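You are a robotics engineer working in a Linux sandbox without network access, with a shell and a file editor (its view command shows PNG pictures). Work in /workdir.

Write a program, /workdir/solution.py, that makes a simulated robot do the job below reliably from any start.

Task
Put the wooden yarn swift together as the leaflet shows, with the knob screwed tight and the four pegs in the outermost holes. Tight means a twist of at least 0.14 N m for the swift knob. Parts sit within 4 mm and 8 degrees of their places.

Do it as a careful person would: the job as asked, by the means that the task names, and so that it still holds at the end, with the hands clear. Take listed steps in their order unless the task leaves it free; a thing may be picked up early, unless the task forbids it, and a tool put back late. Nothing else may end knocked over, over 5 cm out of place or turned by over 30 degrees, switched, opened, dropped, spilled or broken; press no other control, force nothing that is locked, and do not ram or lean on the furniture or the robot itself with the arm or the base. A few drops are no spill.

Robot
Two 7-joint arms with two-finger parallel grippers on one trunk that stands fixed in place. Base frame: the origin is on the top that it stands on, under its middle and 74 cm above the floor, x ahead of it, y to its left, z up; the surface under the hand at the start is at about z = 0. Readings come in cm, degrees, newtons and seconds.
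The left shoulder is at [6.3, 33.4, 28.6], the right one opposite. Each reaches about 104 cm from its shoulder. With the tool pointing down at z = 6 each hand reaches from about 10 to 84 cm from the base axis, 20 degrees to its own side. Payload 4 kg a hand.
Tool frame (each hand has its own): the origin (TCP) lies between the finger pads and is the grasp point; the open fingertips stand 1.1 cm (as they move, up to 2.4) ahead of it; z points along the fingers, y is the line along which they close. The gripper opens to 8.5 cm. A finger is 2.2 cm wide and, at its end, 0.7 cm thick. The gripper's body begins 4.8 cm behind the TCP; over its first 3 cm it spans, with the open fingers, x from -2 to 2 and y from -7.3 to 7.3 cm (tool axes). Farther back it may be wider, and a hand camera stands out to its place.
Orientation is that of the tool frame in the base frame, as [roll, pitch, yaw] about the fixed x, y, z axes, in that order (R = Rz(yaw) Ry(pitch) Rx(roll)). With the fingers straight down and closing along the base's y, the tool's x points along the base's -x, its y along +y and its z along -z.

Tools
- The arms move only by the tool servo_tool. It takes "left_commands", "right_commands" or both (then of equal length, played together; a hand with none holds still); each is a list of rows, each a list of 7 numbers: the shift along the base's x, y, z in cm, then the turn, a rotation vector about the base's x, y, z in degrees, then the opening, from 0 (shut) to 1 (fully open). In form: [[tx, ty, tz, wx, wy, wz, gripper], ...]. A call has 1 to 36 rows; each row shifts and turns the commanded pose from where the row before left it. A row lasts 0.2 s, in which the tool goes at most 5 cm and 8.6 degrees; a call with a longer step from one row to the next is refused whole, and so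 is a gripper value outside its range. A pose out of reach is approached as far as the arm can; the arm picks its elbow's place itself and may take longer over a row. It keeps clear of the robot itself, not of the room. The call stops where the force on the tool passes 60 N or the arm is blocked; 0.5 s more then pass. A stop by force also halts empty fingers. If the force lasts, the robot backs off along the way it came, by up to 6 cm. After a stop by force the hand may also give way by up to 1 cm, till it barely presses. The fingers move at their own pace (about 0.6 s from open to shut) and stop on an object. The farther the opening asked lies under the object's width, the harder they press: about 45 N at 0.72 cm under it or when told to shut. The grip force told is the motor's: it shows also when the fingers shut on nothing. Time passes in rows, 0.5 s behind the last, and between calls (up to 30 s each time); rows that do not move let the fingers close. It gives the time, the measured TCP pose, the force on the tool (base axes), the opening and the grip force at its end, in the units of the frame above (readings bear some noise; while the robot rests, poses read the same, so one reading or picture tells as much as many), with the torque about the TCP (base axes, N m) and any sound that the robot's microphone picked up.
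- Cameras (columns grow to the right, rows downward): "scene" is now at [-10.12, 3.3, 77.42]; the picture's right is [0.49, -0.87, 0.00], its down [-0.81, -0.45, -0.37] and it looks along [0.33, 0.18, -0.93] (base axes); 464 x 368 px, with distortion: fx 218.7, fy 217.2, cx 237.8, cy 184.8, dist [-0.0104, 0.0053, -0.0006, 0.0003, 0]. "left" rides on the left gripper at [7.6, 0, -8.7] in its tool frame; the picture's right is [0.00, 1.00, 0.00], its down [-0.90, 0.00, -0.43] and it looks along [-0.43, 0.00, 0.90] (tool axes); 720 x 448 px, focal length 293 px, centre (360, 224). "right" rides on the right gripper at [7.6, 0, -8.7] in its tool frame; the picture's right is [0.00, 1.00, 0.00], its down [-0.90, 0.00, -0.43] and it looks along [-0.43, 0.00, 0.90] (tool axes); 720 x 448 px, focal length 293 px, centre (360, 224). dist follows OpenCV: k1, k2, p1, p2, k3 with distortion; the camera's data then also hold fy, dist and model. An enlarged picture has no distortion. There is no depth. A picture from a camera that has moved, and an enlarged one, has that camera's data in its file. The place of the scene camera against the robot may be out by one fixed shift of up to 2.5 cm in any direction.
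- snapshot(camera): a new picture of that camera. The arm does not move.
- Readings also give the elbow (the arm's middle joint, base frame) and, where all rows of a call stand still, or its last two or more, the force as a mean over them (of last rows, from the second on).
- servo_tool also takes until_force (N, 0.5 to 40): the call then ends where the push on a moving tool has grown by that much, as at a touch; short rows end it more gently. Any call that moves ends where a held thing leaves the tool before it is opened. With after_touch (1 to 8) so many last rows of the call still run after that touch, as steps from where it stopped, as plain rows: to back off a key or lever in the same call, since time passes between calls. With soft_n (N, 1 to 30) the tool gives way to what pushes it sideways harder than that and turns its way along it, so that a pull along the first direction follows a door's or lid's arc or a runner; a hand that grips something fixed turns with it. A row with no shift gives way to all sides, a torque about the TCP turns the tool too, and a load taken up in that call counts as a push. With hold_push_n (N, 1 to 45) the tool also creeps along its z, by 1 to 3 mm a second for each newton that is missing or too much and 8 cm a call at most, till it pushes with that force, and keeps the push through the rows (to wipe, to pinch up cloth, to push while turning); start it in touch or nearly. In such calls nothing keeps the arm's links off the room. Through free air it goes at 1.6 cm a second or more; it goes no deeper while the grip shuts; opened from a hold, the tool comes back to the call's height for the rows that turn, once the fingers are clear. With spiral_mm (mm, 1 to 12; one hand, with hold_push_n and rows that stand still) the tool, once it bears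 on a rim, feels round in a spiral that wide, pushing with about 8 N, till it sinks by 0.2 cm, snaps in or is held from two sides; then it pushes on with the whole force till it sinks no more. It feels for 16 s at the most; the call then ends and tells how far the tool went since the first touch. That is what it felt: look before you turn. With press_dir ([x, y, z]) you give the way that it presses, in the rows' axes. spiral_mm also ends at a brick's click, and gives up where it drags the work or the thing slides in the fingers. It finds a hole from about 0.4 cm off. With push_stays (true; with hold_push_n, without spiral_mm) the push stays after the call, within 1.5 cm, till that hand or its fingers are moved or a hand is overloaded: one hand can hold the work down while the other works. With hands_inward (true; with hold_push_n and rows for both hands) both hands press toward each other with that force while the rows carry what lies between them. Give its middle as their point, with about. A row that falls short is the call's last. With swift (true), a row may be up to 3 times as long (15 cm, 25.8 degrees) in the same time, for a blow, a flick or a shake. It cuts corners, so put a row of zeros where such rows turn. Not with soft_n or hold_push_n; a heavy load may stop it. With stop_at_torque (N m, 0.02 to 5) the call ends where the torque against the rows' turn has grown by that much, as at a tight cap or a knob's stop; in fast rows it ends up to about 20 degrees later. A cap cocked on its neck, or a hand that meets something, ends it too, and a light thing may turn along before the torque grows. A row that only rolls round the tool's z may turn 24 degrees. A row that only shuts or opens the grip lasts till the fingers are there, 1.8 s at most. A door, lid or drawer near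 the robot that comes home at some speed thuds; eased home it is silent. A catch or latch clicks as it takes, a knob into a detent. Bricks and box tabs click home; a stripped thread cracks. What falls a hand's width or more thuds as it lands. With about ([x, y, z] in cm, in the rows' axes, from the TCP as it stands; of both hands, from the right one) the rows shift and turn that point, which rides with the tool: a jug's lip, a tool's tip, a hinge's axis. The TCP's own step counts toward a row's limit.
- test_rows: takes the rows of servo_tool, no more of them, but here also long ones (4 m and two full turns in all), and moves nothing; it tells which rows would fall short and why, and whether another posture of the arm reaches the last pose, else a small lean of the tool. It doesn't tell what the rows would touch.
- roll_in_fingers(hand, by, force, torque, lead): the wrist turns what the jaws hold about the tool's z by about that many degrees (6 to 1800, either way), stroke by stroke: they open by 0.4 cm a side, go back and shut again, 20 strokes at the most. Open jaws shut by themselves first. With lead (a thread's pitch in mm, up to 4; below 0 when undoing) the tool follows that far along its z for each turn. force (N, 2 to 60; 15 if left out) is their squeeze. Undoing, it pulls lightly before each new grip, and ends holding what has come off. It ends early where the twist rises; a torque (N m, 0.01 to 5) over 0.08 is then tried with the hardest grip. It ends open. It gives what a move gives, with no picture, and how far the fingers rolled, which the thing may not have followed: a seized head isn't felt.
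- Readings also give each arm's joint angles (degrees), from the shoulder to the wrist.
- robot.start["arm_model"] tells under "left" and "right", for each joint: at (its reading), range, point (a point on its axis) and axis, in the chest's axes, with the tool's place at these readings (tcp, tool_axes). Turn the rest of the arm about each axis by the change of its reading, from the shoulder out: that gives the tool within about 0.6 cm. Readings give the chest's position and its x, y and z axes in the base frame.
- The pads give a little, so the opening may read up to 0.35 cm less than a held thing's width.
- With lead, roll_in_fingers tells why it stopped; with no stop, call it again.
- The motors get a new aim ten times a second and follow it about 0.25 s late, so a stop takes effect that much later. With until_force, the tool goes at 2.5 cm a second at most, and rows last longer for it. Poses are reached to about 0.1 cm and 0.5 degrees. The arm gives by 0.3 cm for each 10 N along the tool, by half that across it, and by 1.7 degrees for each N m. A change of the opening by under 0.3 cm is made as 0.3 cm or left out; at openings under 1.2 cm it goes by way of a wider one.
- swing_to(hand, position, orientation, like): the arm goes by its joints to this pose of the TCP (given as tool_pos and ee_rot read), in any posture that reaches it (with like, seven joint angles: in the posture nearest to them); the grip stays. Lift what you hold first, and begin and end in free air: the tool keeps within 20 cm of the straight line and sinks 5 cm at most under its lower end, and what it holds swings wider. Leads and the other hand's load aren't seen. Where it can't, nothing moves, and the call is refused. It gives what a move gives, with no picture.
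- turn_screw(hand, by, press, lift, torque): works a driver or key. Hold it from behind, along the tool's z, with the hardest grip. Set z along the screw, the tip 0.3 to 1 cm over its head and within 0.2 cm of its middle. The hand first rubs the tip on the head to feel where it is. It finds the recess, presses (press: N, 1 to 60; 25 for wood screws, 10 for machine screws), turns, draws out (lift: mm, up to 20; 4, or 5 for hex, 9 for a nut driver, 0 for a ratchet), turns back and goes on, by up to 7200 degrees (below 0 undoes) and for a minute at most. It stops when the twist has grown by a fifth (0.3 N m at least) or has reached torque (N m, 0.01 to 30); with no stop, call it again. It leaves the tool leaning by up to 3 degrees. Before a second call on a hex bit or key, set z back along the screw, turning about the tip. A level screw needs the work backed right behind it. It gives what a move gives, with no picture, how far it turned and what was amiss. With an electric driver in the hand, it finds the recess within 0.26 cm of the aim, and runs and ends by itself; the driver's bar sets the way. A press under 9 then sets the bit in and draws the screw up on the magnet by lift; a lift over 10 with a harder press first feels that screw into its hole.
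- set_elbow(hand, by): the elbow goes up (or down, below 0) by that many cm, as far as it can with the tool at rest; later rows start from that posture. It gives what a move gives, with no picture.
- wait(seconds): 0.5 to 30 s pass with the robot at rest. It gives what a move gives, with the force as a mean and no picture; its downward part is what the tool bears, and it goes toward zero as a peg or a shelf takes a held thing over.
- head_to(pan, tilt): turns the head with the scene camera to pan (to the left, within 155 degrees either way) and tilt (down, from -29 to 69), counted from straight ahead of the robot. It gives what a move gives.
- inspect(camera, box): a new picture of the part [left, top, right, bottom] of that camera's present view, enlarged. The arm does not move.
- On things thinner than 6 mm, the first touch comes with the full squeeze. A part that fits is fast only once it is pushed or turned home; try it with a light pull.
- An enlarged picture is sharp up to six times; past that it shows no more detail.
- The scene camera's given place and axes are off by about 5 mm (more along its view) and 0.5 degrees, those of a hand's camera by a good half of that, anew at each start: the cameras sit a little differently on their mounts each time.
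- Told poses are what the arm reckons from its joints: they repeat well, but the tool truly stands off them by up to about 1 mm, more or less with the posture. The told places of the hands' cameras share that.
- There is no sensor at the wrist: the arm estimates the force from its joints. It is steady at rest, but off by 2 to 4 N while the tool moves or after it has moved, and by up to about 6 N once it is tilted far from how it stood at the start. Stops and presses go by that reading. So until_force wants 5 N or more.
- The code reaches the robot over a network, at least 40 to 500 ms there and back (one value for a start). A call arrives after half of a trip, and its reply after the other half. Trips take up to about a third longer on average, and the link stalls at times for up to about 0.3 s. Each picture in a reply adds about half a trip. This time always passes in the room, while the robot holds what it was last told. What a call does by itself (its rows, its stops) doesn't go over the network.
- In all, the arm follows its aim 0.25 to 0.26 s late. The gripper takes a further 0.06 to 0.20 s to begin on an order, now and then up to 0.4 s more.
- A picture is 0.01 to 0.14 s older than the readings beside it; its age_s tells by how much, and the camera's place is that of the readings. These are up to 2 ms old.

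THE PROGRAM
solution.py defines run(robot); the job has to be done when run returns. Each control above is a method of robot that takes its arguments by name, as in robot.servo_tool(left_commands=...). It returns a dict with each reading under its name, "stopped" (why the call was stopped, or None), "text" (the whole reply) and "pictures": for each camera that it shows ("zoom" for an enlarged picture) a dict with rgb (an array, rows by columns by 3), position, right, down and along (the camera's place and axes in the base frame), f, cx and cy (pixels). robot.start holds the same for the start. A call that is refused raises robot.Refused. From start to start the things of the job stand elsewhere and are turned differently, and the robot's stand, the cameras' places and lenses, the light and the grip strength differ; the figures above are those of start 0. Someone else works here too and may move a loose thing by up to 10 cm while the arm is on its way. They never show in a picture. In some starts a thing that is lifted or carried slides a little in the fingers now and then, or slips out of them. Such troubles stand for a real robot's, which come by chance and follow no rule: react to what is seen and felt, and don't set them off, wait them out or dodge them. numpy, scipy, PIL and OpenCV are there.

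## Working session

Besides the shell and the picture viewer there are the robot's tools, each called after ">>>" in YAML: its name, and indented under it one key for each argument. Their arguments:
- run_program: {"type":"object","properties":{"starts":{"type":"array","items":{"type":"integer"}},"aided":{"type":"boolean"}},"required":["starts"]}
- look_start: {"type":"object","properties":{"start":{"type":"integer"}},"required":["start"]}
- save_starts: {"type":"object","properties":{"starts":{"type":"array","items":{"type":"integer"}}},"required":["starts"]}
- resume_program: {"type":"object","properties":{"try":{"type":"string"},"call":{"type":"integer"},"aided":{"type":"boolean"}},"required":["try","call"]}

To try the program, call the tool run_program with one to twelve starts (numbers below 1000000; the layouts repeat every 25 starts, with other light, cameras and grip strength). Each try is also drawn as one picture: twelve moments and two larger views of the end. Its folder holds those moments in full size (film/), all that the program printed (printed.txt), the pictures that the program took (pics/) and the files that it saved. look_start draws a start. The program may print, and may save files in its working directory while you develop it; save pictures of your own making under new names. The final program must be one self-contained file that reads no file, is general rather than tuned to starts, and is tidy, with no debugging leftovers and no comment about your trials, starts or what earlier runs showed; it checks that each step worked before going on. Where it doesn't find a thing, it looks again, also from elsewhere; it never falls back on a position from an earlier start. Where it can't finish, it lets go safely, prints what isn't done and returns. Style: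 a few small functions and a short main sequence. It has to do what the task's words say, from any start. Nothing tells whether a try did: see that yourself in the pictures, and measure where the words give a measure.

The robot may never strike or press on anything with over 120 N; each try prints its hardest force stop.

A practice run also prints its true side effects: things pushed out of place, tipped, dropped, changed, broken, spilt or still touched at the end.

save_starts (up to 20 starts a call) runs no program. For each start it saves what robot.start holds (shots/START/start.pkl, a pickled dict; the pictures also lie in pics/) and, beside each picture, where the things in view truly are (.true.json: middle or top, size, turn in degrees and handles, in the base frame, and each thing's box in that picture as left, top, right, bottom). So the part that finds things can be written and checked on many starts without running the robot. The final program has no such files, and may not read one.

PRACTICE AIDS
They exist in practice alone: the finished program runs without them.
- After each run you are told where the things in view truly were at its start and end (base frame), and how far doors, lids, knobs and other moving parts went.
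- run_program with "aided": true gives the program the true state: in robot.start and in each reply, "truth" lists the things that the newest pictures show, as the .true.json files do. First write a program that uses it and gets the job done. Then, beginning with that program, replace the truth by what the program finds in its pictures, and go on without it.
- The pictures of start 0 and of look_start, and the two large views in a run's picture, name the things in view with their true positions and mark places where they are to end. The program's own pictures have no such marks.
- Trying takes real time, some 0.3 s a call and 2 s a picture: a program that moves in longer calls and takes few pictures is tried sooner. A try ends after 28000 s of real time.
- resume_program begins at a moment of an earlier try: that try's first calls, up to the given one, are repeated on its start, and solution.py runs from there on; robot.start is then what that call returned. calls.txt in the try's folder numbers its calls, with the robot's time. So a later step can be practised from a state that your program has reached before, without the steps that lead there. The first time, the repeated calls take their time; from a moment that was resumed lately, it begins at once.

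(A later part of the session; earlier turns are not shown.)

```bash
cd /workdir; cat src/c_shapes.py src/d_hand.py
```

```text
# ---------------------------------------------------------------- the parts' shapes

def line(start, end, spacing=.4):
    """Points along a straight edge, each followed by the edge's direction."""
    start, end = np.array(start, float), np.array(end, float)
    length = np.linalg.norm(end - start)
    points = np.linspace(start, end, max(3, int(length / spacing)))
    return np.hstack([points, np.tile((end - start) / length, (len(points), 1))])


def arc(radius, z, x=0., middle=0., spread=180.):
    count = max(4, int(spread / 180 * (20 + 16 * radius)))
    a = np.radians(middle + spread * ((2 * np.arange(count) + 1) / count - 1))
    return np.column_stack([x + radius * np.cos(a), radius * np.sin(a), z + 0 * a, -np.sin(a), np.cos(a), 0 * a])


@dataclass(eq=False)
class Bar:
    """A notched bar along x; the origin is the middle of its underside."""
    name: str
    length: float
    width: float
    height: float
    bores: tuple
    notch_up: bool
    colour = 'red'

    def edges(self, eye):
        a, b, notch = self.length / 2, self.width / 2, self.width / 2 + .5
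        found = []
        for side in (-1, 1):
            z = 0 if side * eye[1] > b else self.height
            gap = notch if self.notch_up == (z > 0) else .1
            found += [line([end * gap, side * b, z], [end * (a - .2), side * b, z], .3) for end in (-1, 1)]
            z = 0 if side * eye[0] > a else self.height
            found.append(line([side * a, .2 - b, z], [side * a, b - .2, z], .15))
        return np.vstack(found + [self.bore_edge(*bore) for bore in self.bores])

    def bore_edge(self, x, radius):
        return arc(radius, self.height / 2 if self.notch_up and x == 0 else self.height, x)

    def skin(self):
        return np.vstack([line([.4 - self.length / 2, y, self.height], [self.length / 2 - .4, y, self.height])[:, :3]
                          for y in (.7 - self.width / 2, self.width / 2 - .7)])

    def notch(self):
        """The upper edges of a notch that faces up."""
        b = self.width / 2
        return np.vstack([line([x, .2 - b, self.height], [x, b - .2, self.height], .15) for x in (-b, b)])

    def bulk(self):
        a, b = self.length / 2, self.width / 2
        return np.vstack([line([-a, y, self.height], [a, y, self.height], 1)[:, :3] for y in (-b, 0, b)])


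@dataclass(eq=False)
class Round:
    """A turned part about z, with a bore through it or a thinner tenon under it; the origin is at its bottom."""
    name: str
    width: float
    height: float
    colour: str
    bore: float = 0.
    tenon: float = 0.
    tenon_width: float = 0.
    chamfer: float = 0.

    def edges(self, eye, per_flank=10):
        radius, low, high = self.width / 2, self.tenon, self.height - self.chamfer
        facing, away = bearing(eye), np.hypot(*eye[:2])
        spread = np.degrees(np.arccos(radius / away)) if away > radius else 0
        found = []
        if self.chamfer and eye[2] > high:
            found.append(arc(radius - self.chamfer, self.height))
        for z, open_to_view in ((high, eye[2] > high), (low, eye[2] < low and not self.tenon)):
            if open_to_view and not self.chamfer:
                found += [arc(radius, z)] + ([arc(self.bore, z)] if self.bore else [])
            elif spread > 30 and not open_to_view:
                found.append(arc(radius, z, middle=facing, spread=spread))
        flanks = [(radius, low, high)] if spread > 50 and high - low > 1 else []
        if self.tenon_width and away > 1.1 * abs(eye[2] - low):
            flanks.append((self.tenon_width / 2, 0, low - .2))
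            found.append(arc(self.tenon_width / 2, .1, middle=facing, spread=60))
        for reach, low, high in flanks:
            rims = [reach * toward(facing + side * spread) for side in (-1, 1)]
            found += [line(rim + (low + .2) * UP, rim + (high - .2) * UP, max(.2, (high - low) / per_flank)) for rim in rims]
        return np.vstack(found)

    def skin(self):
        return arc((self.width / 2 + self.bore) / 2, self.height)[:, :3]

    def bulk(self):
        return np.vstack([arc(self.width / 2, z)[::4, :3] for z in np.arange(self.height, 0, -1)])


class Lying:
    """A turned part on its side; the origin is under its middle and x points to its top."""

    def __init__(self, part):
        self.part, self.name, self.colour = part, 'fallen ' + part.name, part.colour
        self.length, self.width, self.height = part.height, part.width, part.width
        self.frame = Pose(np.array([-part.height / 2, 0, part.width / 2]), turn([0, 90, 0]))

    def edges(self, eye):
        edges = self.part.edges(self.frame.local(eye), 40)
        return np.hstack([self.frame.place(edges[:, :3]), edges[:, 3:] @ self.frame.axes.T])

    def skin(self):
        return line([-.3 * self.length, 0, self.height], [.4 * self.length, 0, self.height])[:, :3]


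class Leaflet:
    """The standing leaflet, seen by its front bottom edge; the origin is that edge's middle and x points into it."""
    name, colour = 'leaflet', 'white'
    length, width, height, slope = 19.3, 42., 0., .36

    def edges(self, eye):
        return line([0, -self.width / 2, 0], [0, self.width / 2, 0])

    def skin(self):
        return np.vstack([line([x, -self.width / 2, 0], [x, self.width / 2, 0])[:, :3] for x in (.5, 1.)])


LEAFLET = Leaflet()
BORE, PEG_REACH = .46, 18.
ARM_BORES = ((0, BORE),) + tuple((side * x, .52) for side in (-1, 1) for x in (10., 14., PEG_REACH))
FOOT = Bar('swift foot', 26., 4.4, 2.2, (), True)
CROSS_FOOT = Bar('cross foot', 26., 4.4, 2.2, ((0, BORE),), False)
LOWER_ARM = Bar('lower arm', 40., 3.4, 1.8, ARM_BORES, True)
UPPER_ARM = Bar('upper arm', 40., 3.4, 1.8, ARM_BORES, False)
COLLAR = Round('collar', 3.56, 2.2, 'tan', bore=.44)
WASHER = Round('washer', 4.4, .5, 'white', bore=.44)
KNOB = Round('knob', 2.98, 1.8, 'black', bore=.4, tenon=.5, tenon_width=2.)
STUD = Round('stud', .8, 7.8, 'any', tenon=6.5, chamfer=.1)
PEG_HOLE = Round('peg hole', 1.04, 0., 'any')
PEG = Round('peg', 1.6, 10.1, 'tan', tenon=1.6, tenon_width=1., chamfer=.2)
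UPTURNED_KNOB = Round('upturned knob', 2.98, 1.3, 'black', bore=1.)
LYING_COLLAR, LYING_KNOB, LYING_PEG = Lying(COLLAR), Lying(KNOB), Lying(PEG)
FALLEN = {COLLAR: [LYING_COLLAR], KNOB: [UPTURNED_KNOB, LYING_KNOB], PEG: [LYING_PEG]}


# ---------------------------------------------------------------- finding and measuring

SURE = .45


def edge_field(image, blur=.8):
    """How clearly and which way each spot of an image is an edge, as a complex number with the angle doubled."""
    gx, gy = np.gradient(cv2.GaussianBlur(image, None, blur) * blur, axis=(0, 1))
    return np.nan_to_num((gx + 1j * gy) ** 2).sum(-1) / (np.nan_to_num(gx ** 2 + gy ** 2).sum(-1) + .01 ** 2)


@lru_cache(4)
def edge_picture(view, blur):
    field = edge_field(view.tint, blur)
    return np.float32(np.dstack([field.real, field.imag]))


def stamp(image, points, weights, step):
    """The weighted mean of the image over a pattern of points, for each place of the pattern."""
    cells = np.rint(points[:, :2] / step).astype(int)
    half = np.abs(cells).max(0)
    kernel = np.zeros(2 * half + 1, np.float32)
    np.add.at(kernel, tuple((cells + half).T), weights / len(points))
    return cv2.filter2D(np.float32(image), -1, kernel, borderType=cv2.BORDER_CONSTANT)


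def search(part, views, centre, half, stances, count=1, taken=()):
    """The best places, as (score, pose), where the part's outline and colour show in the views.

    The stances are the heights and attitudes to try, given as poses over the base frame's origin;
    circles that are taken, given as (middle, radius), are left out.
    """
    step = .1 if isinstance(part, Round) else .2
    height, top, which = None, -1., 0
    for index, stance in enumerate(stances):
        edges = part.edges(stance.local(stance.place(part.height / 2 * UP) + 40 * UP))
        points, along = stance.place(edges[:, :3]), edges[:, 3:] @ stance.axes.T
        z = round(np.median(points[:, 2]), 1)
        if z != height:
            flats = [view.colours(grid(at_height(centre, z), half, step)) for view in views]
            seen = np.maximum(sum(np.isfinite(flat[..., 0]) for flat in flats), min(2, len(views)))
            field, coloured = sum(map(edge_field, flats)) / seen, sum(looks(flat, part.colour) for flat in flats) / seen
            height = z
        across = -np.exp(2j * np.arctan2(along[:, 1], along[:, 0]))
        score = stamp(field.real, points, across.real, step) + stamp(field.imag, points, across.imag, step)
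        score *= stamp(coloured, stance.place(part.skin()), 1., step)
        which, top = np.where(score > top, index, which), np.maximum(score, top)
    spots, found = grid(at_height(centre, 0), half, step), []
    for at, radius in taken:
        top[np.linalg.norm(spots[..., :2] - at[:2], axis=-1) < radius] = -1
    for _ in range(count):
        cell = np.unravel_index(top.argmax(), top.shape)
        pose = stances[which[cell]].shifted(spots[cell])
        found.append((top[cell], pose))
        near = np.abs(pose.local(spots))[..., :2] < [getattr(part, 'length', 2 * part.width) / 2, part.width]
        top[near.all(-1)] = -1
    return found


def trace(part, view, pose, reach):
    """For each edge point, the strongest edge across it in the picture: (point, pixel, normal, cm per pixel)."""
    edges = part.edges(pose.local(view.eye))
    points = pose.place(edges[:, :3])
    pixels = view.pixel(points)
    tangent = view.pixel(pose.place(edges[:, :3] + .01 * edges[:, 3:])) - pixels
    normal = tangent[:, ::-1] * [1, -1] / (np.linalg.norm(tangent, axis=1, keepdims=True) + 1e-9)
    scale = (points - view.eye) @ view.axes[:, 2] / view.f
    stride = np.maximum(reach / scale, 1.5) / 8
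    probes = pixels[:, None] + (stride[:, None] * np.arange(-10, 11))[..., None] * normal[:, None]
    profile = sum(view.sample(probes + k * normal[:, None, ::-1] * [1, -1]) for k in (-1, 0, 1)) / 3
    profile *= (.4, 2., 1.) if part.colour == 'red' else (1., 1., .7)
    strength = np.linalg.norm(profile[:, 4:] - profile[:, :-4], axis=-1)
    inside = np.isfinite(strength).all(1) & (scale > 0)
    strength = np.nan_to_num(strength)
    peak = strength.argmax(1)
    rows, mid = np.arange(len(peak)), np.clip(peak, 1, 15)
    offset = stride * (mid - 8 + np.clip(summit(*(strength[rows, mid + k] for k in (-1, 0, 1))), -1, 1))
    good = inside & (peak == mid) & (strength[rows, mid] > .025)
    return [m[good] for m in (edges[:, :3], pixels + offset[:, None] * normal, normal, scale)], inside.sum()


def nudged(part, pose, by):
    """The pose after three shifts and three turns in the part's own axes, the turns about the middle of its top."""
    pivot = part.height * UP
    return pose @ Pose(by[:3] + pivot - turn(by[3:]) @ pivot, turn(by[3:]))


def measure(part, views, guess, slack, start=np.zeros(6)):
    """Fits the part's edges to the views; returns its pose and the share of the edges in view that agree.

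    The slack tells how far each shift and turn may take the pose from the guess.
    """
    def misses(by):
        pose = nudged(part, guess, by * slack)
        return np.concatenate([((view.pixel(pose.place(points)) - pixels) * normal).sum(1) * scale
                               for view, ((points, pixels, normal, scale), _) in zip(views, traces)])

    by = start / slack
    for reach in np.minimum([.3, .15, .1, .06], part.width / 7):
        traces = [trace(part, view, nudged(part, guess, by * slack), reach) for view in views]
        miss = misses(by)
        slope = np.column_stack([(misses(by + .01 * e) - miss) / .01 for e in np.eye(6)])
        noise = 1.2 * np.concatenate([scale for (_, _, _, scale), _ in traces])
        change = np.zeros(6)
        for _ in range(8):
            weighted = slope.T / (1 + (4 * (miss + slope @ change) / reach) ** 2) / noise ** 2
            change = -np.linalg.solve(weighted @ slope + np.eye(6), weighted @ miss + by)
        by = by + change
    agreeing = np.sum(np.abs(misses(by)) < .06)
    return nudged(part, guess, by * slack), agreeing / max(20, sum(total for _, total in traces))


def edge_scores(part, edges, view, guess, nudges=np.zeros((1, 6))):
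    """How well edges of the part lie on those of the picture, for each nudge of the guess."""
    pivot = part.height * UP
    pixels = view.pixel(guess.place(edges[:, :3]))
    along = (view.pixel(guess.place(edges[:, :3] + .01 * edges[:, 3:])) - pixels) @ [1, 1j]
    shown = np.isfinite(view.sample(pixels[None])[0, :, 0])
    if shown.sum() < 10:
        return np.zeros(len(nudges))
    points = (edges[shown, :3] - pivot) @ turn(nudges[:, 3:]).transpose(0, 2, 1) + pivot + nudges[:, None, :3]
    blur = round(max(.8, .035 * view.f / np.linalg.norm(guess.place(pivot) - view.eye)), 1)
    found = cv2.remap(edge_picture(view, blur), np.float32(view.pixel(guess.place(points))), None, cv2.INTER_LINEAR)
    across = np.exp(-2j * np.angle(along[shown]))
    return (found[..., 0] @ across.real + found[..., 1] @ across.imag) / shown.sum()


def share_of(colour, views, points):
    """How many of the points that are in view show that colour."""
    tints = np.concatenate([view.colours(points[None]) for view in views])
    return looks(tints, colour).sum() / max(1, looks(tints, 'any').sum())


def refind(part, views, guess, slack):
    """Measures a part that should be within three times the slack of the guess; returns (score, pose)."""
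    def scores(pose, *nudges):
        return np.mean([edge_scores(part, part.edges(pose.local(v.eye)), v, pose, *nudges) for v in views], 0)

    shown = [view for view in views if share_of('any', [view], guess.place(part.skin()))]
    views = shown if len(shown) > 1 else views
    slack = np.multiply(slack, [1, 1, 1, 1, 1, 5 if part in (LYING_COLLAR, LYING_KNOB) else 1])
    loose = slack >= [.2, .2, .2, 1, 1, 1]
    nudges = np.random.default_rng(0).normal(0, 1.5, (1500 * min(loose.sum(), 4) ** 2, 6)) * slack * loose
    merit = np.concatenate([scores(guess, nudges[k:k + 750]) for k in range(0, len(nudges), 750)])
    nudges, starts = nudges[np.argsort(-merit)], [np.zeros(6)]
    while len(nudges) and len(starts) < 6:
        starts.append(nudges[0])
        nudges = nudges[np.linalg.norm((nudges - nudges[0]) / slack, axis=1) > .7]
    fits = [measure(part, views, guess, slack, start) for start in starts]
    fits = [((share + scores(pose)[0]) / 2, pose) for pose, share in fits]
    score, pose = max(fits, key=lambda fit: fit[0] - (part.colour != 'any') * share_of('green', views, fit[1].place(part.skin())))
    tell('   refind', part, pose, score, pose.at - guess.at)  # DEV
    overlay(part, views, guess, slack, pose)  # DEV
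    return score, pose


def confirm(part, views, guess, slack):
    """Like refind; but as a bar's outline also fits the mat's lines, no mat may show in its top or at its ends."""
    score, pose = refind(part, views, guess, slack)
    if isinstance(part, Bar):
        skin, end = part.skin(), part.length / 2 - 1.3
        stretches = skin, skin[skin[:, 0] > end], skin[skin[:, 0] < -end]
        score *= 1 - max(share_of('green', views, pose.place(points)) for points in stretches)
        note('      confirmed %.2f' % score)  # DEV
    return score, pose


def sight(part, view, guess, slack, on_stud=False):
    """The pose of a part that must be near the guess; a bar's sides fit anywhere along it, so its bore has to show."""
    score, pose = confirm(part, [view], guess, slack)
    if isinstance(part, Bar) and part.bores and not on_stud:
        score = min(score, edge_scores(part, part.bore_edge(*part.bores[0]), view, pose)[0] + .1)
    if score < SURE:
        raise Trouble(f'the {part.name} is not where it was expected')
    return pose


def right_way_round(part, views, pose):
    """Whether a bar's notch, or the knob's brass hub, shows on the side where that pose has it."""
    if isinstance(part, Bar):
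        return (np.mean([edge_scores(part, part.notch(), view, pose) for view in views]) > .25) == part.notch_up
    if part is LYING_KNOB:
        return share_of('brass', views, (pose @ part.frame).place(arc(.8, .1)[:, :3])) > .15
    if part in (KNOB, UPTURNED_KNOB):
        note('      brass', share_of('brass', views, pose.place(arc(.7, KNOB.height)[:, :3])))  # DEV
        return (share_of('brass', views, pose.place(arc(.7, KNOB.height)[:, :3])) > .25) == (part is UPTURNED_KNOB)
    return True

# ---------------------------------------------------------------- the hands

def tool(at, heading, lean):
    return Pose(np.array(at, float), attitude(heading, lean))


SEAM = 100.  # the heading that the wrist cannot turn across


def heading_of(pose):
    return (bearing(pose.axes[:, 1]) - 90 - SEAM) % 360 + SEAM - 360


WRIST, FOLDED = 31., 25.  # the wrist lies this far behind the TCP, and comes this near to the shoulder at best
SHOULDER = {'left': np.array([6., 33.4, 28.6]), 'right': np.array([6., -33.4, 28.6])}
POSTURE = {'left': [-60, 35, -55, 105, 35, 75, 150], 'right': [10, 35, -50, 105, 25, 70, 140]}
UNFOLD = {'left': tool([30, 42, 36], 25, 15), 'right': tool([26, -25, 34], 30, 15)}
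REST = {'left': tool([28, 56, 22], 25, 22), 'right': tool([27, -26, 22], 25, 20)}
SURVEY = {'left': [tool([26, 50, 24], 20, 22), tool([29, 40, 18], 55, 22),
                   tool([27, 20, 22], -10, 22), tool([27, 16, 15], -45, 25)],
          'right': [tool([22, -12, 25], 45, 20), tool([27, -3, 24], -10, 15),
                    tool([27, 7, 24], 90, 10), tool([27, 13, 15], 30, 25)]}


class Hand:
    """One arm with its gripper and camera.

    `pose` is where the next rows count from; `load` is the part in the fingers and `held` its pose in the tool's frame.
    """

    def __init__(self, robot, side):
        self.robot, self.side, self.reply = robot, side, robot.start
        self.pose, self.opening = self.measured(), 8.5
        self.mount, self.cast = np.zeros(6), np.zeros(3)
        self.load = self.held = None
        self.clear_height = 15.5

    def ask(self, control, **arguments):
        try:
            return getattr(self.robot, control)(**arguments)
        except self.robot.Refused as refusal:
            raise Trouble(f'{self.side} hand: {refusal}') from None

    def call(self, control, **arguments):
        """Runs a control that moves the hand; tells why it stopped, if it did."""
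        self.reply = self.ask(control, **arguments)
        trail(self, control)  # DEV
        return self.reply['stopped'] or ''

    def reading(self, name):
        return np.array(self.reply[f'{self.side}_{name}'], float)

    def measured(self):
        angles = self.reading('ee_rot')
        return Pose(self.reading('tool_pos'), Rotation.from_euler('xyz', angles, degrees=True).as_matrix())

    def rows(self, path, step, swivel):
        rows = []
        for start, end in zip([self.pose, *path], path):
            shift, spin = end.at - start.at, spin_between(start, end)
            count = int(np.ceil(max(np.linalg.norm(shift) / step, np.linalg.norm(spin) / swivel, 1e-6)))
            rows += [[*map(float, shift / count), *map(float, spin / count), min(self.opening / 8.5, 1.)]] * count
        return rows

    def reaches(self, *path):
        if np.linalg.norm(path[-1].place([0, 0, -WRIST]) - SHOULDER[self.side]) < FOLDED:
            return False
        text = self.ask('test_rows', **{self.side + '_commands': self.rows(path, 99, 99)})['text']
        if 'short' in text: note('   unreachable', path[-1].at, text[:200])  # DEV
        return 'short' not in text

    def move(self, *path, step=4., touch=None):
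        """Goes through the poses; with `touch` it stops at that force and tells whether it did."""
        rows = self.rows(path, step, 8.)
        rows = drop_hook(self, rows)  # DEV
        for first in range(0, len(rows), 36):
            stopped = self.call('servo_tool', **{self.side + '_commands': rows[first:first + 36]},
                                **({'until_force': touch} if touch else {}))
            if self.load and ('left the tool' in stopped or self.reading('width') < .4):
                self.load, stopped = None, f'the {self.load.name} slipped out'
            if 'as much as was asked' in stopped:
                self.follow(rows[:first + int(re.search(r'row (\d+)', stopped)[1])])
                return True
            if stopped or any('out of reach' in key for key in self.reply):
                self.pose = self.measured()
                raise Trouble(f'{self.side} hand: ' + (stopped or 'out of reach'))
        aimed, got = path[-1], self.measured()  # half of the miss is made good by the next move; the rest is chance
        self.pose = Pose((aimed.at + got.at) / 2, turn(spin_between(aimed, got) / 2) @ aimed.axes)
        return False

    def follow(self, rows):
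        """Books rows that a touch cut short: the commanded pose lies on the last one's line, level with the tool."""
        for row in np.array(rows):
            self.pose = Pose(self.pose.at + row[:3], turn(row[3:6]) @ self.pose.axes)
        way = row[:3] / (np.linalg.norm(row[:3]) + 1e-9)
        self.pose = self.pose.shifted(way * (way @ (self.measured().at - self.pose.at)))

    def route(self, *path):
        """The way up, across and down to the last of the poses."""
        high = [Pose(at_height(p.at, max(p.at[2], self.clear_height)), p.axes) for p in (self.pose, *path)]
        way = high[:1]
        for start, end in zip(high, high[1:]):
            spin = heading_of(end) - heading_of(start)
            if abs(spin) > 150:
                way.append(Pose((start.at + end.at) / 2, turn(spin / 2 * UP) @ start.axes))
            way.append(end)
        return way + [path[-1]]

    def travel(self, *path):
        self.move(*self.route(*path))

    def tool_for(self, pose):
        """The tool's pose that puts the load at that pose."""
        return pose @ self.held.inverse()

    def carry(self, *path, **how):
        return self.move(*map(self.tool_for, path), **how)

    def load_pose(self):
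        return self.measured() @ self.held

    def swing(self, goal):
        """Goes to a pose in the arm's most comfortable posture."""
        angles = Rotation.from_matrix(goal.axes).as_euler('xyz', degrees=True)
        self.call('swing_to', hand=self.side, position=goal.at.tolist(), orientation=angles.tolist(),
                  like=POSTURE[self.side])
        self.pose = self.measured()

    def go(self, goal):
        """Travels with empty fingers; an arm too twisted to get there is first swung round high up."""
        if not self.reaches(*self.route(goal)):
            self.move(Pose(at_height(self.pose.at, 34), self.pose.axes))
            self.swing(UNFOLD[self.side])
        self.travel(goal)

    def rest(self):
        self.go(REST[self.side])
        self.swing(REST[self.side])

    def grip(self, opening):
        self.opening = float(np.clip(opening, 0, 8.5))
        self.move(self.pose)
        return float(self.reading('width'))

    def take_hold(self, part, pose):
        """Books the part at that pose as gripped: shut jaws centre it and bring it square to themselves."""
        held = self.measured().inverse() @ pose
        square = turn(np.degrees(np.cross(held.axes[:, 1], [0, np.sign(held.axes[1, 1]), 0])) * (part is not FOOT))
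        self.load, self.held = part, Pose(square @ held.at * [1, 0, 1], square @ held.axes)

    def release(self):
        """Opens a little and draws the fingers up, off the part."""
        self.load = None
        self.grip(self.reading('width') + 1.8)
        self.move(self.pose.shifted(4 * UP), step=2)

    def look(self, at=None, times=1.7):
        """A picture, enlarged round a point if one is given."""
        if at is None:
            reply = self.ask('snapshot', camera=self.side)
        else:
            ray, half = (self.pose @ CAMERA).local(at), np.array([360, 224]) / times
            aim = np.clip(293 * ray[:2] / ray[2] + [360, 224], half, [720, 448] - half)
            reply = self.ask('inspect', camera=self.side, box=[int(v) for v in (*(aim - half), *(aim + half))])
        watch(reply)  # DEV
        return View(reply['pictures'][self.side if at is None else 'zoom'], self.mount, self.cast)

    def look_over(self, x, y, heading, count=2):
        """Two or three pictures from above a stretch of the mat, a little apart."""
        if self.pose.at[2] < self.clear_height - 1:
            self.travel(Pose(at_height(self.pose.at, self.clear_height), self.pose.axes))
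        self.opening, views = 8.5, []
        for shift in [[-1.5, -4, 0], [1.5, 4, 0], [-7, 5, 0]][:count]:
            (self.move if views else self.go)(tool(np.add([x, y, 23], shift), heading, 20))
            views.append(self.look().without_fingers())
        return views

    def survey(self):
        """Looks round from several places and checks the camera's colours and mount against the mat."""
        pictures = []
        for pose in SURVEY[self.side]:
            self.move(pose)
            pictures.append(self.ask('snapshot', camera=self.side)['pictures'][self.side])
        self.cast = colour_cast(pictures)
        views = [View(picture, self.mount, self.cast).without_fingers() for picture in pictures]
        self.mount = calibrate(views)
        note(self.side, 'mount', self.mount, calibrate.debug)  # DEV
        return views
```

```bash
cd /workdir; cat src/e_plan.py
```

```text
# ---------------------------------------------------------------- room to move

CARRY_HEIGHT = 12.
POSTS = (([6., 33.4], 5.), ([6., -33.4], 5.), ([0., 0.], 5.), ([4., 0.], 4.5))


def room(leaflet, points):
    """How far points are, sideways, from the robot's own posts and from the leaflet, whose face slopes back."""
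    x, y, z = np.moveaxis(leaflet.local(points), -1, 0)
    before, beside = LEAFLET.slope * z - x, np.abs(y) - LEAFLET.width / 2 - 1
    gap = np.hypot(np.maximum(before, 0), np.maximum(beside, 0)) + np.minimum(np.maximum(before, beside), 0)
    return np.min([gap] + [np.linalg.norm(points[..., :2] - at, axis=-1) - radius for at, radius in POSTS], 0)


def cheapest_way(toll, first, last):
    """The cells of a 3-D grid, from the first to the last, whose tolls and steps add up to the least."""
    steps = np.stack(np.meshgrid(*[[-1, 0, 1]] * 3, indexing='ij'), -1)
    cost = np.full(toll.shape, 1e9)
    cost[last] = 0
    for _ in range(150):
        cost = np.minimum(cost, toll + grey_erosion(cost, structure=-np.linalg.norm(steps, axis=-1), mode='nearest'))
    cells = [first]
    while cells[-1] != last:
        options = np.clip(cells[-1] + steps.reshape(-1, 3), 0, np.array(cost.shape) - 1)
        cells.append(tuple(min(options, key=lambda c: cost[tuple(c)] + np.linalg.norm(c - cells[-1]) * .99)))
    return cells


def plan_carry(bar, start, goal, leaflet):
    """Level poses that take a bar in the left hand from start to goal, clear of the posts and the leaflet."""
    axes = [np.arange(6., 42, 1.5), np.arange(0., 72, 1.5), np.arange(-120., 121, 6)]
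    nodes = np.stack(np.meshgrid(*axes, indexing='ij'), -1)
    heading = np.array([toward(yaw) for yaw in axes[2]])
    middle = nodes * [1, 1, 0] + CARRY_HEIGHT * UP
    gaps = [room(leaflet, middle + along * heading) for along in np.linspace(-1, 1, 15) * (bar.length / 2 - 1)]
    wrist = middle + 16.3 * heading + 31.6 * UP - SHOULDER['left']
    twist = nodes[..., 2] - np.degrees(np.arctan2(wrist[..., 1], wrist[..., 0]))
    spare = np.min([np.min(gaps, 0) - bar.width / 2 - .3,
                    np.linalg.norm(wrist, axis=-1) - FOLDED, (twist + 45) / 5], 0)
    ends = [tuple(np.abs(axis - v).argmin() for axis, v in zip(axes, [*p.at[:2], p.yaw])) for p in (start, goal)]
    cells = cheapest_way(np.maximum(0, 5 - spare) ** 2 / 3 + 300 * (spare < .5), *ends)
    note('   carry spare %.1f' % min(spare[c] for c in cells), [nodes[c].tolist() for c in cells[::4]])  # DEV
    way = np.array([[*start.at[:2], start.yaw]] + [nodes[c] for c in cells[1:-1]] + [[*goal.at[:2], goal.yaw]])
    way[1:-1] = (way[:-2] + way[1:-1] + way[2:]) / 3
    return [level([x, y, CARRY_HEIGHT], yaw) for x, y, yaw in way]


def clearance(pose, opening, points):
    """Roughly how far the gripper and its camera stay from the points."""
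    x, y, z = pose.local(points).T
    thick = np.interp(z, [-8.5, -7.8, -2, -1], [4.5, 2, 2, 1.1])
    wide = np.interp(z, [-6.6, -2.1, 0, 2.4], opening * np.array([.12, .5, .5, .5]) + [6.4, 3.1, 1.3, .7])
    camera = np.linalg.norm(points - pose.place(CAMERA.at), axis=1) - 4
    return min(np.max([np.abs(x) - thick, np.abs(y) - wide, z - 2.4], 0).min(), camera.min())
```

```bash
cd /workdir; cat src/f_job.py
```

```text
# ---------------------------------------------------------------- gripping and fitting

# How far a fit may shift (x, y, z) and turn (about x, y, z) a part from its guess.
FLAT = [.25, .25, .03, .1, .1, 1.5]
ASKEW = [.4, .4, .5, 2, 6, 1.5]
NEAR = [.5, .5, .03, .1, .1, 1.5]
SWIVEL = [.03, .03, .03, .1, .1, 2]
HELD = [.5, .08, .4, .3, 3, .3]
HELD_PEG = [.2, .08, .6, .3, 1.5, .3]


def tips_at(point, heading, lean):
    """The tool with the lowest corner of its fingertips at the point's height and its pads round that spot."""
    above = 2.3 * np.cos(np.radians(lean)) + 1.1 * abs(np.sin(np.radians(lean)))
    return tool(point + lean / 50 * toward(heading) + above * UP, heading, lean)


def headings(first, spread=90):
    return sorted(range(int(first) - spread, int(first) + spread + 1, 15), key=lambda heading: abs(heading - first))


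def span(part):
    """The width between the fingers that hold it; the foot is held by its stud."""
    return STUD.width if part is FOOT else part.width


def fitting_grips(part, pose):
    """The grips from which a part can be fitted, the best first, as (its pose turned to suit, the tool's pose)."""
    if isinstance(part, Lying):
        if pose.at[2] < .5 and pose.tilt < 3:
            pose = level(at_height(pose.at, 0), pose.yaw)
            yield pose, tips_at(pose.place([max(.7, part.length / 2 - 1), 0, .15]), pose.yaw, 50)
    elif part is FOOT:
        pose = level(pose.at, wrap(pose.yaw + 90, 180) - 90)
        for lean in 0, 15:
            yield from ((pose, tips_at(pose.at + 5.1 * UP, heading, lean)) for heading in headings(45))
    elif isinstance(part, Bar):
        for turned in sorted((pose, pose.turned([0, 0, 180])), key=lambda p: abs(p.yaw - 20)):
            if abs(turned.yaw) < 120:
                yield turned, tool(turned.place([3.8 + part.width / 4, 0, 0]) + 2.85 * UP, turned.yaw, 22)
    else:
        tips = {COLLAR: .25, WASHER: -.45 if pose.at[2] > 2.5 else .1, KNOB: .4, UPTURNED_KNOB: .15, PEG: 6.}[part]
        for lean in {KNOB: [0], UPTURNED_KNOB: [60], PEG: [15, 25]}.get(part, [37, 25, 15]):
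            for heading in headings({KNOB: 10, UPTURNED_KNOB: -60}.get(part, 45), 120):
                yield pose.turned([0, 0, heading - pose.yaw]), tips_at(pose.at + tips * UP, heading, lean)


def other_grips(part, pose):
    """Grips that only serve to lay a part elsewhere."""
    if isinstance(part, Lying):
        for lean in 0, 20, -20, 35:
            for along in 0, .3, -.25:
                for heading in pose.yaw, pose.yaw + 180:
                    yield pose, tips_at(pose.place([along * part.length, 0, part.width / 2 - .65]), heading, lean)
    elif part in (COLLAR, WASHER, KNOB, UPTURNED_KNOB):
        for lean in 0, 15, 25, 37, -15:
            for heading in headings(10, 180):
                yield pose.turned([0, 0, heading - pose.yaw]), tips_at(pose.at + .2 * UP, heading, lean)


def peck(hand, goal, tries=14):
    """Lowers the load gently to the goal; where it catches, it is lifted a little and tried beside that spot."""
    for k in range(tries):
        aim = goal.shifted(.035 * np.sqrt(k) * toward(137.5 * k))
        if k:
            hand.carry(Pose(at_height(aim.at, hand.load_pose().at[2] + .3), aim.axes))
        if not hand.carry(aim, step=.1, touch=5):
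            note('   pecks', k)  # DEV
            return True
    return False


def set_down(hand, pose):
    hand.carry(pose.shifted((2.2 if hand.load is PEG else 1) * UP), step=2)
    if hand.load is PEG:
        peck(hand, pose.shifted(.2 * UP))
    else:
        hand.carry(pose.shifted(-.1 * UP), step=.2, touch=10)
    hand.release()


def line_up(hand, mark, pose, height, aside):
    """Holds the load beside the mark it goes to and measures both in one picture; returns it and the mark's pose."""
    aim, slack = pose.shifted(height * UP + aside), HELD_PEG if hand.load is PEG else HELD
    for _ in range(2):
        hand.carry(aim)
        view = hand.look((hand.load_pose().place(hand.load.height / 2 * UP) + pose.place(mark.height * UP)) / 2)
        hand.held = view.tool.inverse() @ sight(hand.load, view, view.tool @ hand.held, slack)
        if np.linalg.norm((hand.load_pose().at - aim.at)[:2]) < .3:
            break
    return view, level(at_height(sight(mark, view, pose, [.4, .4, .02, .1, .1, .1]).at, pose.at[2]), pose.yaw)


def lower_on_stud(hand, base, seat):
    """Lowers the load over the stud that stands on the base; tells whether it came down to the seat's height."""
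    recess = hand.load.height / 2 * (hand.load in MATE)
    for z in 1.5, .4 - recess:
        hand.carry(base.shifted((STUD.height + z) * UP), step=1.5)
    if peck(hand, base.shifted(max(STUD.height - 1.6 - recess, seat + .1) * UP)):
        if not hand.carry(base.shifted(min(seat + 2.6, hand.load_pose().at[2]) * UP), step=.3, touch=8):
            hand.carry(base.shifted((seat - .1) * UP), step=.15, touch=8)
    note('   left %.2f' % (hand.load_pose().at[2] - seat))  # DEV
    return hand.load_pose().at[2] < seat + .7


def push_in_peg(hand, aim):
    """Tells whether the peg went home at the aim; one that misses tips the loose arm and meets its stop early."""
    for z in 1., .35:
        hand.carry(aim.shifted(z * UP), step=1)
    note('   peg aim error', 10 * (hand.load_pose().at - aim.at)[:2])  # DEV
    hand.carry(aim.shifted(-2.4 * UP), step=.12, touch=5)
    note('   peg depth %.2f' % hand.load_pose().at[2], 10 * (hand.load_pose().at - aim.at)[:2])  # DEV
    home = hand.load_pose().at[2] < aim.at[2] - 2.1
    hand.carry(aim.shifted((-PEG.tenon if home else 1.5) * UP), step=.3 if home else .5)
    return home


def spot(part, views, heights, askew=False, fitted=()):
    """The poses in which the views show such a part resting at one of the heights, the surest first."""
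    yaws = [0] if isinstance(part, Round) else range(-90, 90, 2) if isinstance(part, Bar) else range(-180, 180, 5)
    stances = [level([0, 0, z], yaw) for z in heights for yaw in yaws]
    eye = np.mean([view.eye for view in views], 0)
    taken = [(at, 1.5) for at in fitted] + [(at, radius + 2) for at, radius in POSTS] + [BEHIND_MAST]
    proposals = search(part, views, eye, 28, stances, 3 if isinstance(part, Bar) else 6, taken)
    note('   proposals', part.name, [(round(float(s), 2), p.at) for s, p in proposals])  # DEV
    found = []
    for guess in [guess for score, guess in proposals if score > max(.15, .6 * proposals[0][0])]:
        ray = guess.at + part.height * UP - eye
        slid = [guess.shifted(ray / ray[2] * (z - guess.at[2])) for z in heights if abs(z - guess.at[2]) < 2.3]
        flat = max((refind(part, views, pose, FLAT) for pose in slid), key=lambda fit: fit[0])
        if flat[0] < .25:
            continue
        if isinstance(part, Lying):
            ends = flat, refind(part, views, flat[1] @ level([part.part.tenon, 0, 0], 180), NEAR)
            flat = max(ends, key=lambda fit: fit[0] + right_way_round(part, views, fit[1]))
        tilted = refind(part, views, flat[1], ASKEW) if askew else flat
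        found.append(tilted if tilted[0] > flat[0] + .06 else flat)
    least = {LYING_COLLAR: .53, LYING_PEG: .53, LYING_KNOB: .38}.get(part, SURE)
    found.sort(key=lambda fit: -fit[0])
    return [pose for score, pose in found if score > least and right_way_round(part, views, pose)]


# ---------------------------------------------------------------- the job

@dataclass(eq=False)
class Step:
    """A part, and its place in the swift's frame, whose x runs along the foot."""
    part: object
    place: Pose


STEPS = [Step(FOOT, level([0, 0, 0])), Step(CROSS_FOOT, level([0, 0, 0], 90)),
         Step(COLLAR, level([0, 0, 2.2])), Step(WASHER, level([0, 0, 4.4])),
         Step(LOWER_ARM, level([0, 0, 4.9])), Step(UPPER_ARM, level([0, 0, 4.9], 90)), Step(KNOB, level([0, 0, 6.8])),
         *(Step(PEG, level(PEG_REACH * toward(angle) + 5.1 * UP)) for angle in (180, -90, 90, 0))]
MATE = {CROSS_FOOT: FOOT, UPPER_ARM: LOWER_ARM}
TRIES = 6
TIGHT, PITCH = .25, 1.25  # the knob's torque in N m and its thread in mm
MIDDLE, RACK = (26, 15, -10), (29, -12, 15)
ZONES = {'left': [(28, 50, 18), (27, 33, 0), MIDDLE, (36, 42, 0)],
         'right': [RACK, MIDDLE, (22, 0, 30), (14, 15, -20), (24, 21, -20)]}
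LAID_OUT = {FOOT: [0], COLLAR: [2.1, 0], WASHER: [2.9, 2.1, 0], KNOB: [2.1, 0], PEG: [.5]}
LEDGES = [0, .8, 2.2, 4.4, 6.7]
BEHIND_MAST = ([-9, 0], 11)


class Bench:
    """The two hands, and what is known of the things on the mat."""

    def __init__(self, robot):
        self.left, self.right = Hand(robot, 'left'), Hand(robot, 'right')
        self.leaflet = self.site = self.swift = self.source = None
        self.done, self.spare_pegs, self.views = [], [], []
        self.astray = set()

    def hand_for(self, part):
        return self.left if part in (CROSS_FOOT, LOWER_ARM, UPPER_ARM) else self.right

    def look_round(self):
        """Checks the cameras, finds the leaflet and picks the site where the swift's arms have the most room."""
        for hand in self.left, self.right:
            hand.move(Pose(at_height(hand.pose.at, 39), hand.pose.axes))
        for hand in self.left, self.right:
            hand.swing(UNFOLD[hand.side])
        views = self.left.survey()
        self.left.rest()
        views += self.right.survey()
        score, self.leaflet = search(LEAFLET, views, [42, 15], 36, [level([0, 0, 0], a) for a in range(-45, 45)])[0]
        tell('found', LEAFLET, self.leaflet, score)  # DEV
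        if score < .15:
            raise Trouble('the leaflet is nowhere to be seen')
        gap = room(self.leaflet, np.array([26., 15.5, 5.]))
        self.site = self.swift = level([np.clip(gap + 4, 16, 18), 15.5, 0], -90)

    def find(self, part):
        """Looks over one stretch after another for loose parts of that kind; yields (the shape it lies in, its pose)."""
        hand, astray = self.hand_for(part), part in self.astray
        fitted = [(self.swift @ step.place).at for step in self.done]
        heights = set(LAID_OUT.get(part, [.8, 0]) + ([0, 2.1] if part is PEG else LEDGES) * astray)
        for zone in [MIDDLE] * (part is FOOT) + ZONES[hand.side]:
            self.views = hand.look_over(*zone, count=3 if astray or zone is RACK else 2)
            found = spot(part, self.views, heights, astray and part is not PEG, fitted)
            if part is PEG:
                found.sort(key=lambda pose: pose.at[2] < 1.5)
            if zone is RACK:
                self.spare_pegs = found if part is PEG else spot(PEG, self.views, LAID_OUT[PEG])
            yield from ((part, pose) for pose in found)
            for shape in FALLEN.get(part, []) * astray:
                yield from ((shape, pose) for pose in spot(shape, self.views, [0, 1, 2.1, 6.7], True))

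    def obstacles(self, taken):
        """Points on the leaflet and on the parts other than the one at that pose."""
        face = [[LEAFLET.slope * z, y, z] for z in range(0, 27, 2) for y in range(-21, 22, 2)]
        things = [(step.part, self.swift @ step.place) for step in self.done] + [(PEG, pose) for pose in self.spare_pegs]
        return np.vstack([self.leaflet.place(face)] + [pose.place(part.bulk()) for part, pose in things
                                                       if np.linalg.norm((pose.at - taken.at)[:2]) > 1])

    def clutter(self, part, pose):
        """Points on the wooden things, such as the rack, that stand round a small part on the mat."""
        spots = grid(at_height(pose.at, 2.1), 12, .4)
        wooden = np.mean([looks(view.colours(spots), 'tan') for view in self.views], 0) > .6
        wooden = cv2.morphologyEx(np.uint8(wooden), cv2.MORPH_OPEN, np.ones((3, 3))) > 0
        own = np.abs(pose.local(spots))[..., :2] < np.array([getattr(part, 'length', part.width), part.width]) / 2 + .9
        return spots[wooden & ~own.all(-1) & (pose.at[2] < 1.6)]

    def choose_grip(self, part, pose, grips, margin):
        """The first grip that is that far clear of things and in reach, as (the part's pose, the tool's, the opening)."""
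        hand, points = self.hand_for(part), self.obstacles(pose)
        if hand is self.right and part is not FOOT:
            points = np.vstack([points, self.clutter(part, pose)])
        opening = span(part) + (1.8 if margin > .4 else .8)
        for pose, goal in grips(part, pose):
            if min(clearance(goal.shifted(z * UP), opening, points) for z in (0, 2, 4, 6)) > margin:
                if hand.reaches(*hand.route(goal.shifted(-.6 * UP))):
                    return pose, goal, opening

    def take(self, part, pose, grips, margin=.5):
        """Takes a part with the first of the grips that will do; tells whether there was one."""
        hand, grip = self.hand_for(part), self.choose_grip(part, pose, grips, margin)
        if not grip:
            return False
        pose, goal, hand.opening = grip
        note('   grip', part.name, 'heading %.0f lean %.0f' % (heading_of(goal), 180 - goal.tilt), grips.__name__, margin)  # DEV
        hand.travel(goal.shifted(4.5 * UP))
        view, thin = hand.look(), part is LYING_PEG
        guess = refind(part, [view, view] + self.views, pose, ASKEW)[1] if pose.tilt > 1 or thin and pose.at[2] else pose
        self.source = sight(part, view, guess, NEAR)
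        goal = self.source @ pose.inverse() @ goal
        hand.move(goal.shifted(4 * UP))
        if hand.move(goal.shifted(-.5 * thin * UP), step=.4, touch=8) and hand.pose.at[2] > goal.at[2] + .6:
            raise Trouble(f'the fingers met something above the {part.name}')
        if thin:
            hand.move(hand.measured().shifted(.2 * UP))
        if not -.5 < hand.grip(0) - span(part) < .3:
            raise Trouble(f'the fingers missed the {part.name}')
        hand.take_hold(part, self.source)
        return True

    def free_spot(self, part):
        """A bare place on the mat from which the part in the right hand can be taken up for fitting."""
        def bare(at):
            return max(looks(view.colours(grid(at, 5, .5)), 'green').mean() for view in self.views)

        hand, yaws = self.right, (10, -20, -50) if part in LAID_OUT else (-60, -45, -75, -30)
        spots = [self.site.at + [x, y, 0] for x, y in ((11.5, -11.5), (14, -15), (17, -20), (20, -27))]
        for at in sorted(spots, key=lambda at: -min(bare(at), .9)):
            for pose in (level(at, yaw) for yaw in yaws):
                there = hand.tool_for(pose)
                clear = clearance(there, span(part) + 1.8, self.obstacles(pose)) > .3
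                if clear and hand.reaches(*hand.route(there)) and self.choose_grip(part, pose, fitting_grips, .5):
                    return pose
        raise Trouble(f'there is no room to lay the {part.name} down')

    def lay_aside(self, part):
        """Takes the part in the right hand to a free spot; returns its pose there."""
        self.right.move(self.right.pose.shifted(2 * UP), step=1)
        pose = self.free_spot(part)
        self.right.travel(self.right.tool_for(pose.shifted(2 * UP)))
        set_down(self.right, pose)
        return pose

    def pick_up(self, part, seen=None):
        """Takes a part so that it can be fitted, if need be by way of a free spot; returns the hand."""
        hand = self.hand_for(part)
        for shape, pose in [(part, seen)] if seen else self.find(part):
            if self.take(shape, pose, fitting_grips):
                break
            if any(self.take(shape, pose, other_grips, margin) for margin in (.5, .2, -.3)):
                if self.take(shape, self.lay_aside(shape), fitting_grips):
                    break
        else:
            raise Trouble(f'no {part.name} is seen where it can be gripped')
        if shape is LYING_PEG:
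            hand.load, hand.held = PEG, hand.held @ shape.frame
            self.source = self.source @ shape.frame
            self.roll_upright(hand)
        elif shape is not part:
            self.tip_over(hand)
            raise Trouble(f'the {part.name} did not lie the right way up')
        return hand

    def roll_upright(self, hand):
        """Half a turn of the slanting tool about its own axis brings a lying peg's tenon down."""
        high, way = Pose(at_height(hand.pose.at, 27), hand.pose.axes), np.sign(heading_of(hand.pose) - SEAM + 180)
        hand.move(high, *(high.turned([0, 0, way * angle]) for angle in (90, 180)))

    def tip_over(self, hand):
        """Gives a ring in the slanting tool most of a quarter turn and lets it tip the rest of the way."""
        pose = self.free_spot(hand.load).shifted(5 * UP)
        hand.travel(hand.tool_for(pose))
        hand.carry(pose.turned([0, hand.pose.tilt - 194, 0]))
        hand.move(hand.pose.shifted(-8 * UP), step=.3, touch=6)
        hand.release()

    def over_mat(self):
        """A waypoint for the right hand's load over the open mat, where it can be picked up again if it slips."""
        load = self.right.load_pose()
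        return self.right.tool_for(level(at_height(self.swift.at + [8, -13, 0], max(CARRY_HEIGHT, load.at[2])), load.yaw))

    def place_foot(self, step, seen):
        """Lifts the foot by its stud to the site."""
        self.pick_up(FOOT, seen)
        self.right.carry(self.source.shifted(.8 * UP), step=1)
        set_down(self.right, self.site)
        self.swift = self.site

    def thread_on(self, step, seen):
        """Takes a part to the stud and lowers it on to its seat."""
        part, place = step.part, self.swift @ step.place
        hand = self.pick_up(part, seen)
        if isinstance(part, Bar):
            yaw, aside = place.yaw, 3.6 * toward(place.yaw + 90)
            hand.carry(*plan_carry(part, hand.load_pose(), level(place.at + aside, yaw), self.leaflet))
        else:
            yaw, aside = 0, 3.2 * toward(0)
            hand.travel(self.over_mat(), hand.tool_for(level(at_height(place.at + aside, CARRY_HEIGHT), yaw)))
        for _ in range(3):
            view, base = line_up(hand, STUD, level(at_height(place.at, 0), yaw), STUD.height + 2, aside)
            if part in MATE:
                mate = sight(MATE[part], view, level(at_height(base.at, place.at[2]), yaw - 90), SWIVEL, on_stud=True)
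                base = level(base.at, mate.yaw + 90)
            if lower_on_stud(hand, base, place.at[2]):
                return hand.release()
            hand.carry(base.shifted((STUD.height + 2) * UP), step=1)
        raise Trouble(f'the {part.name} does not go on')

    def start_knob(self):
        """Sets the knob, gripped from straight above, on the stud so that the stud's tip enters its bore."""
        hand, base, aside = self.pick_up(KNOB), level(self.swift.at, 45), 1.8 * toward(45)
        hand.travel(self.over_mat(), hand.tool_for(base.shifted(11 * UP + aside)))
        base = line_up(hand, STUD, base, STUD.height + 1.5, aside)[1]
        hand.held = Pose(hand.held.at, hand.pose.axes.T @ base.axes)
        hand.carry(base.shifted((STUD.height + 1) * UP))
        for k in range(10):
            tip = base.shifted(STUD.height * UP + .04 * np.sqrt(k) * toward(137.5 * k))
            hand.carry(tip.shifted(.4 * UP))
            hand.carry(tip.shifted(-UP), step=.08, touch=5)
            note('   knob touch', hand.load_pose().at)  # DEV
            if hand.load_pose().at[2] < STUD.height - .07 + .01 * k:
                hand.load = None
                return
        raise Trouble('the knob does not sit on the stud')

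    def brace_foot(self):
        """Sets the shut left fingertips beside the foot to keep it from turning; returns the pose they came from."""
        axes = attitude(self.swift.yaw + 110, 42)
        brace = Pose(self.swift.place([-11.5, 2.45, 1.8]) - axes @ [1.1, .7, 2.4], axes)
        before = brace.shifted(2 * toward(self.swift.yaw + 110) + UP)
        self.left.opening = 0
        self.left.travel(before)
        self.left.move(brace, step=.5)
        return before

    def screw_knob(self, step, seen):
        """Screws the knob down until the twist rises to the torque."""
        hand = self.right
        if seen:
            hand.opening = KNOB.width + 1.8
            hand.travel(tips_at(seen.at + 4 * UP, 45, 0))
            hand.move(tips_at(seen.at + .4 * UP, 45, 0), step=.5, touch=10)
        else:
            self.start_knob()
        before, stopped = self.brace_foot(), ''
        for _ in range(6):
            stopped = stopped or hand.call('roll_in_fingers', hand=hand.side, by=1800, force=20, torque=TIGHT, lead=PITCH)
        note('   roll', hand.reply.get('fingers rolled'), stopped)  # DEV
        hand.pose, hand.opening = hand.measured(), KNOB.width + 1.8
        hand.move(hand.pose.shifted(6 * UP), step=1)
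        self.left.move(before)
        self.left.rest()
        hand.move(hand.pose.shifted(4 * UP))
        hand.swing(tool([22, 8, 22], 20, 10))
        if 'rose to the torque' not in stopped:
            raise Trouble(stopped or 'it does not get tight')

    def bring_peg(self, place):
        """Takes the held peg over its place at a heading that suits; returns the hole's pose at that heading."""
        hand = self.right
        beyond = place.at[0] < self.swift.at[0] - 9 or place.at[1] > self.swift.at[1] + 9
        over_hub, points = at_height(self.swift.at, max(CARRY_HEIGHT, hand.load_pose().at[2])), self.obstacles(place)
        about = 180 if hand.held.axes[0, 2] < 0 else 0  # a peg picked up from lying is held with the camera underneath
        for heading in headings(np.interp(place.at[1], [15, 33], [30, -60]) + about, 105):
            hole = level(place.at + PEG.tenon * UP, heading)
            way = [level(over_hub, heading)] * int(beyond) + [hole.shifted(3 * UP + 2 * toward(heading))]
            path = [self.over_mat(), *map(hand.tool_for, way)]
            low = hand.tool_for(hole.shifted(-3 * UP))
            if min(clearance(p, 3.4, points) for p in (path[-1], low)) > .7 and hand.reaches(*hand.route(*path), low):
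                hand.travel(*path)
                return hole
        raise Trouble('the hole is out of reach')

    def insert_peg(self, step, seen):
        self.right.clear_height = 20.5
        hand = self.pick_up(PEG, seen)
        hand.move(hand.pose.shifted(2.5 * UP), step=1)
        hole = self.bring_peg(self.swift @ step.place)
        for k in range(10):
            hole = line_up(hand, PEG_HOLE, hole, 1.5, 2 * toward(hole.yaw))[1]
            if push_in_peg(hand, hole.shifted(.06 * np.sqrt(max(0, k - 1)) * toward(137.5 * k))):
                return hand.release()
        raise Trouble('the peg does not go in')

    def look_at_place(self, step):
        """The pose of the step's part if it is at or just over its place, and whether it sits there."""
        part, place = step.part, self.swift @ step.place
        hand = self.hand_for(part)
        views = hand.look_over(*(MIDDLE if part is not PEG else (max(place.at[0] + 5, 14), min(place.at[1], 24), -20)))
        hand.rest()
        slack = {PEG: [.5, .5, .3, 4, 4, .1], FOOT: NEAR}.get(part, [.4, .4, .7, .3, .3, 3 if isinstance(part, Bar) else .1])
        score, pose = confirm(part, views, place, slack)
        if score < SURE:
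            return None, False
        proud, limit, yaw = pose.at[2] - place.at[2], .55, self.swift.yaw
        if part is KNOB:
            arm = refind(UPPER_ARM, views, self.swift @ level([0, 0, 4.9], 90), [.4, .4, .3, .1, .1, 4])[1]
            proud, limit, yaw = proud - (arm.at[2] - 4.9), .4, arm.yaw - 90
        elif isinstance(part, Bar):
            yaw = pose.yaw - step.place.yaw
        elif part is PEG:
            yaw += wrap(bearing(pose.at - self.swift.at) - bearing(place.at - self.swift.at))
        note('   proud %.2f tilt %.1f' % (proud, pose.tilt))  # DEV
        seated = proud < limit and pose.tilt < 5
        if seated:
            self.swift = level(self.swift.at if part is PEG else at_height(pose.at, 0), yaw)
        return pose, seated

    def find_swift(self):
        """Finds the swift anew by its uppermost bar; while it has no arms, it is taken back to the site."""
        top = [step for step in self.done if isinstance(step.part, Bar)][-1]
        for zone in ZONES['right'][1:]:
            views = self.right.look_over(*zone)
            fit = confirm(top.part, views, self.swift @ top.place, NEAR)
            poses = [fit[1]] if fit[0] > SURE else spot(top.part, views, [top.place.at[2]])
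            if poses:
                break
        else:
            raise Trouble('the swift is nowhere to be seen')
        pose = min(poses, key=lambda pose: np.linalg.norm(pose.at - self.swift.at))
        turned = wrap(pose.yaw - self.swift.yaw, 90 if top.part in MATE else 180)
        self.swift = level(at_height(pose.at, 0), self.swift.yaw + turned)
        away = self.site.inverse() @ self.swift
        if top.part in (FOOT, CROSS_FOOT) and (np.linalg.norm(away.at) > 2 or abs(away.yaw) > 8):
            self.attempt(STEPS[0], self.swift)
        self.right.rest()

    def put_back(self, hand):
        if hand is self.left:
            hand.carry(*plan_carry(hand.load, hand.load_pose(), self.source, self.leaflet))
        elif hand.load is not FOOT:
            hand.travel(hand.tool_for(self.source.shifted(3 * UP)))
        set_down(hand, self.source)

    def let_go(self):
        """Puts back what is still held, or else sets it down where it is, and takes the hands away."""
        for hand in self.right, self.left:
            with suppress(Trouble):
                if hand.load:
                    self.put_back(hand)
            with suppress(Trouble):
                if hand.load:
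                    hand.move(hand.pose.shifted(-hand.load_pose().at[2] * UP), step=.5, touch=8)
            with suppress(Trouble):
                if hand.load or hand.pose.at[2] < hand.clear_height - 1:
                    hand.release()
                hand.rest()

    def attempt(self, step, seen):
        """One go at a step; `seen` is the part's pose if it is known. Tells whether all went smoothly."""
        fit = {FOOT: self.place_foot, KNOB: self.screw_knob, PEG: self.insert_peg}.get(step.part, self.thread_on)
        note('==', step.part.name)  # DEV
        try:
            fit(step, seen)
        except Trouble as trouble:
            print(f'{step.part.name}: {trouble}')
            note('TROUBLE', trouble)  # DEV
            self.let_go()
            return False
        return True

    def see_to(self, step):
        """Gets a part to its place, trying again until a look shows it sitting there."""
        seen = None
        for _ in range(TRIES):
            smooth = self.attempt(step, seen)
            seen, seated = self.look_at_place(step)
            if seated and (smooth or step.part is not KNOB):
                return self.done.append(step)
            note('NOT SEATED')  # DEV
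            self.astray.add(step.part)
            if self.done:
                self.find_swift()
        raise Trouble(f'the {step.part.name} is not in its place')

    def check_pegs(self):
        """Puts in again any peg that has not stayed in its hole."""
        for step in self.done[-4:-1]:
            if not self.look_at_place(step)[1]:
                self.done.remove(step)
                self.see_to(step)


def run(robot):
    bench = Bench(robot)
    try:
        bench.look_round()
        for step in STEPS:
            bench.see_to(step)
        bench.check_pegs()
        print('The swift is together.')
    except Trouble as trouble:
        bench.let_go()
        print(f'Stopped: {trouble}. Not done:', ', '.join(step.part.name for step in STEPS if step not in bench.done))
```

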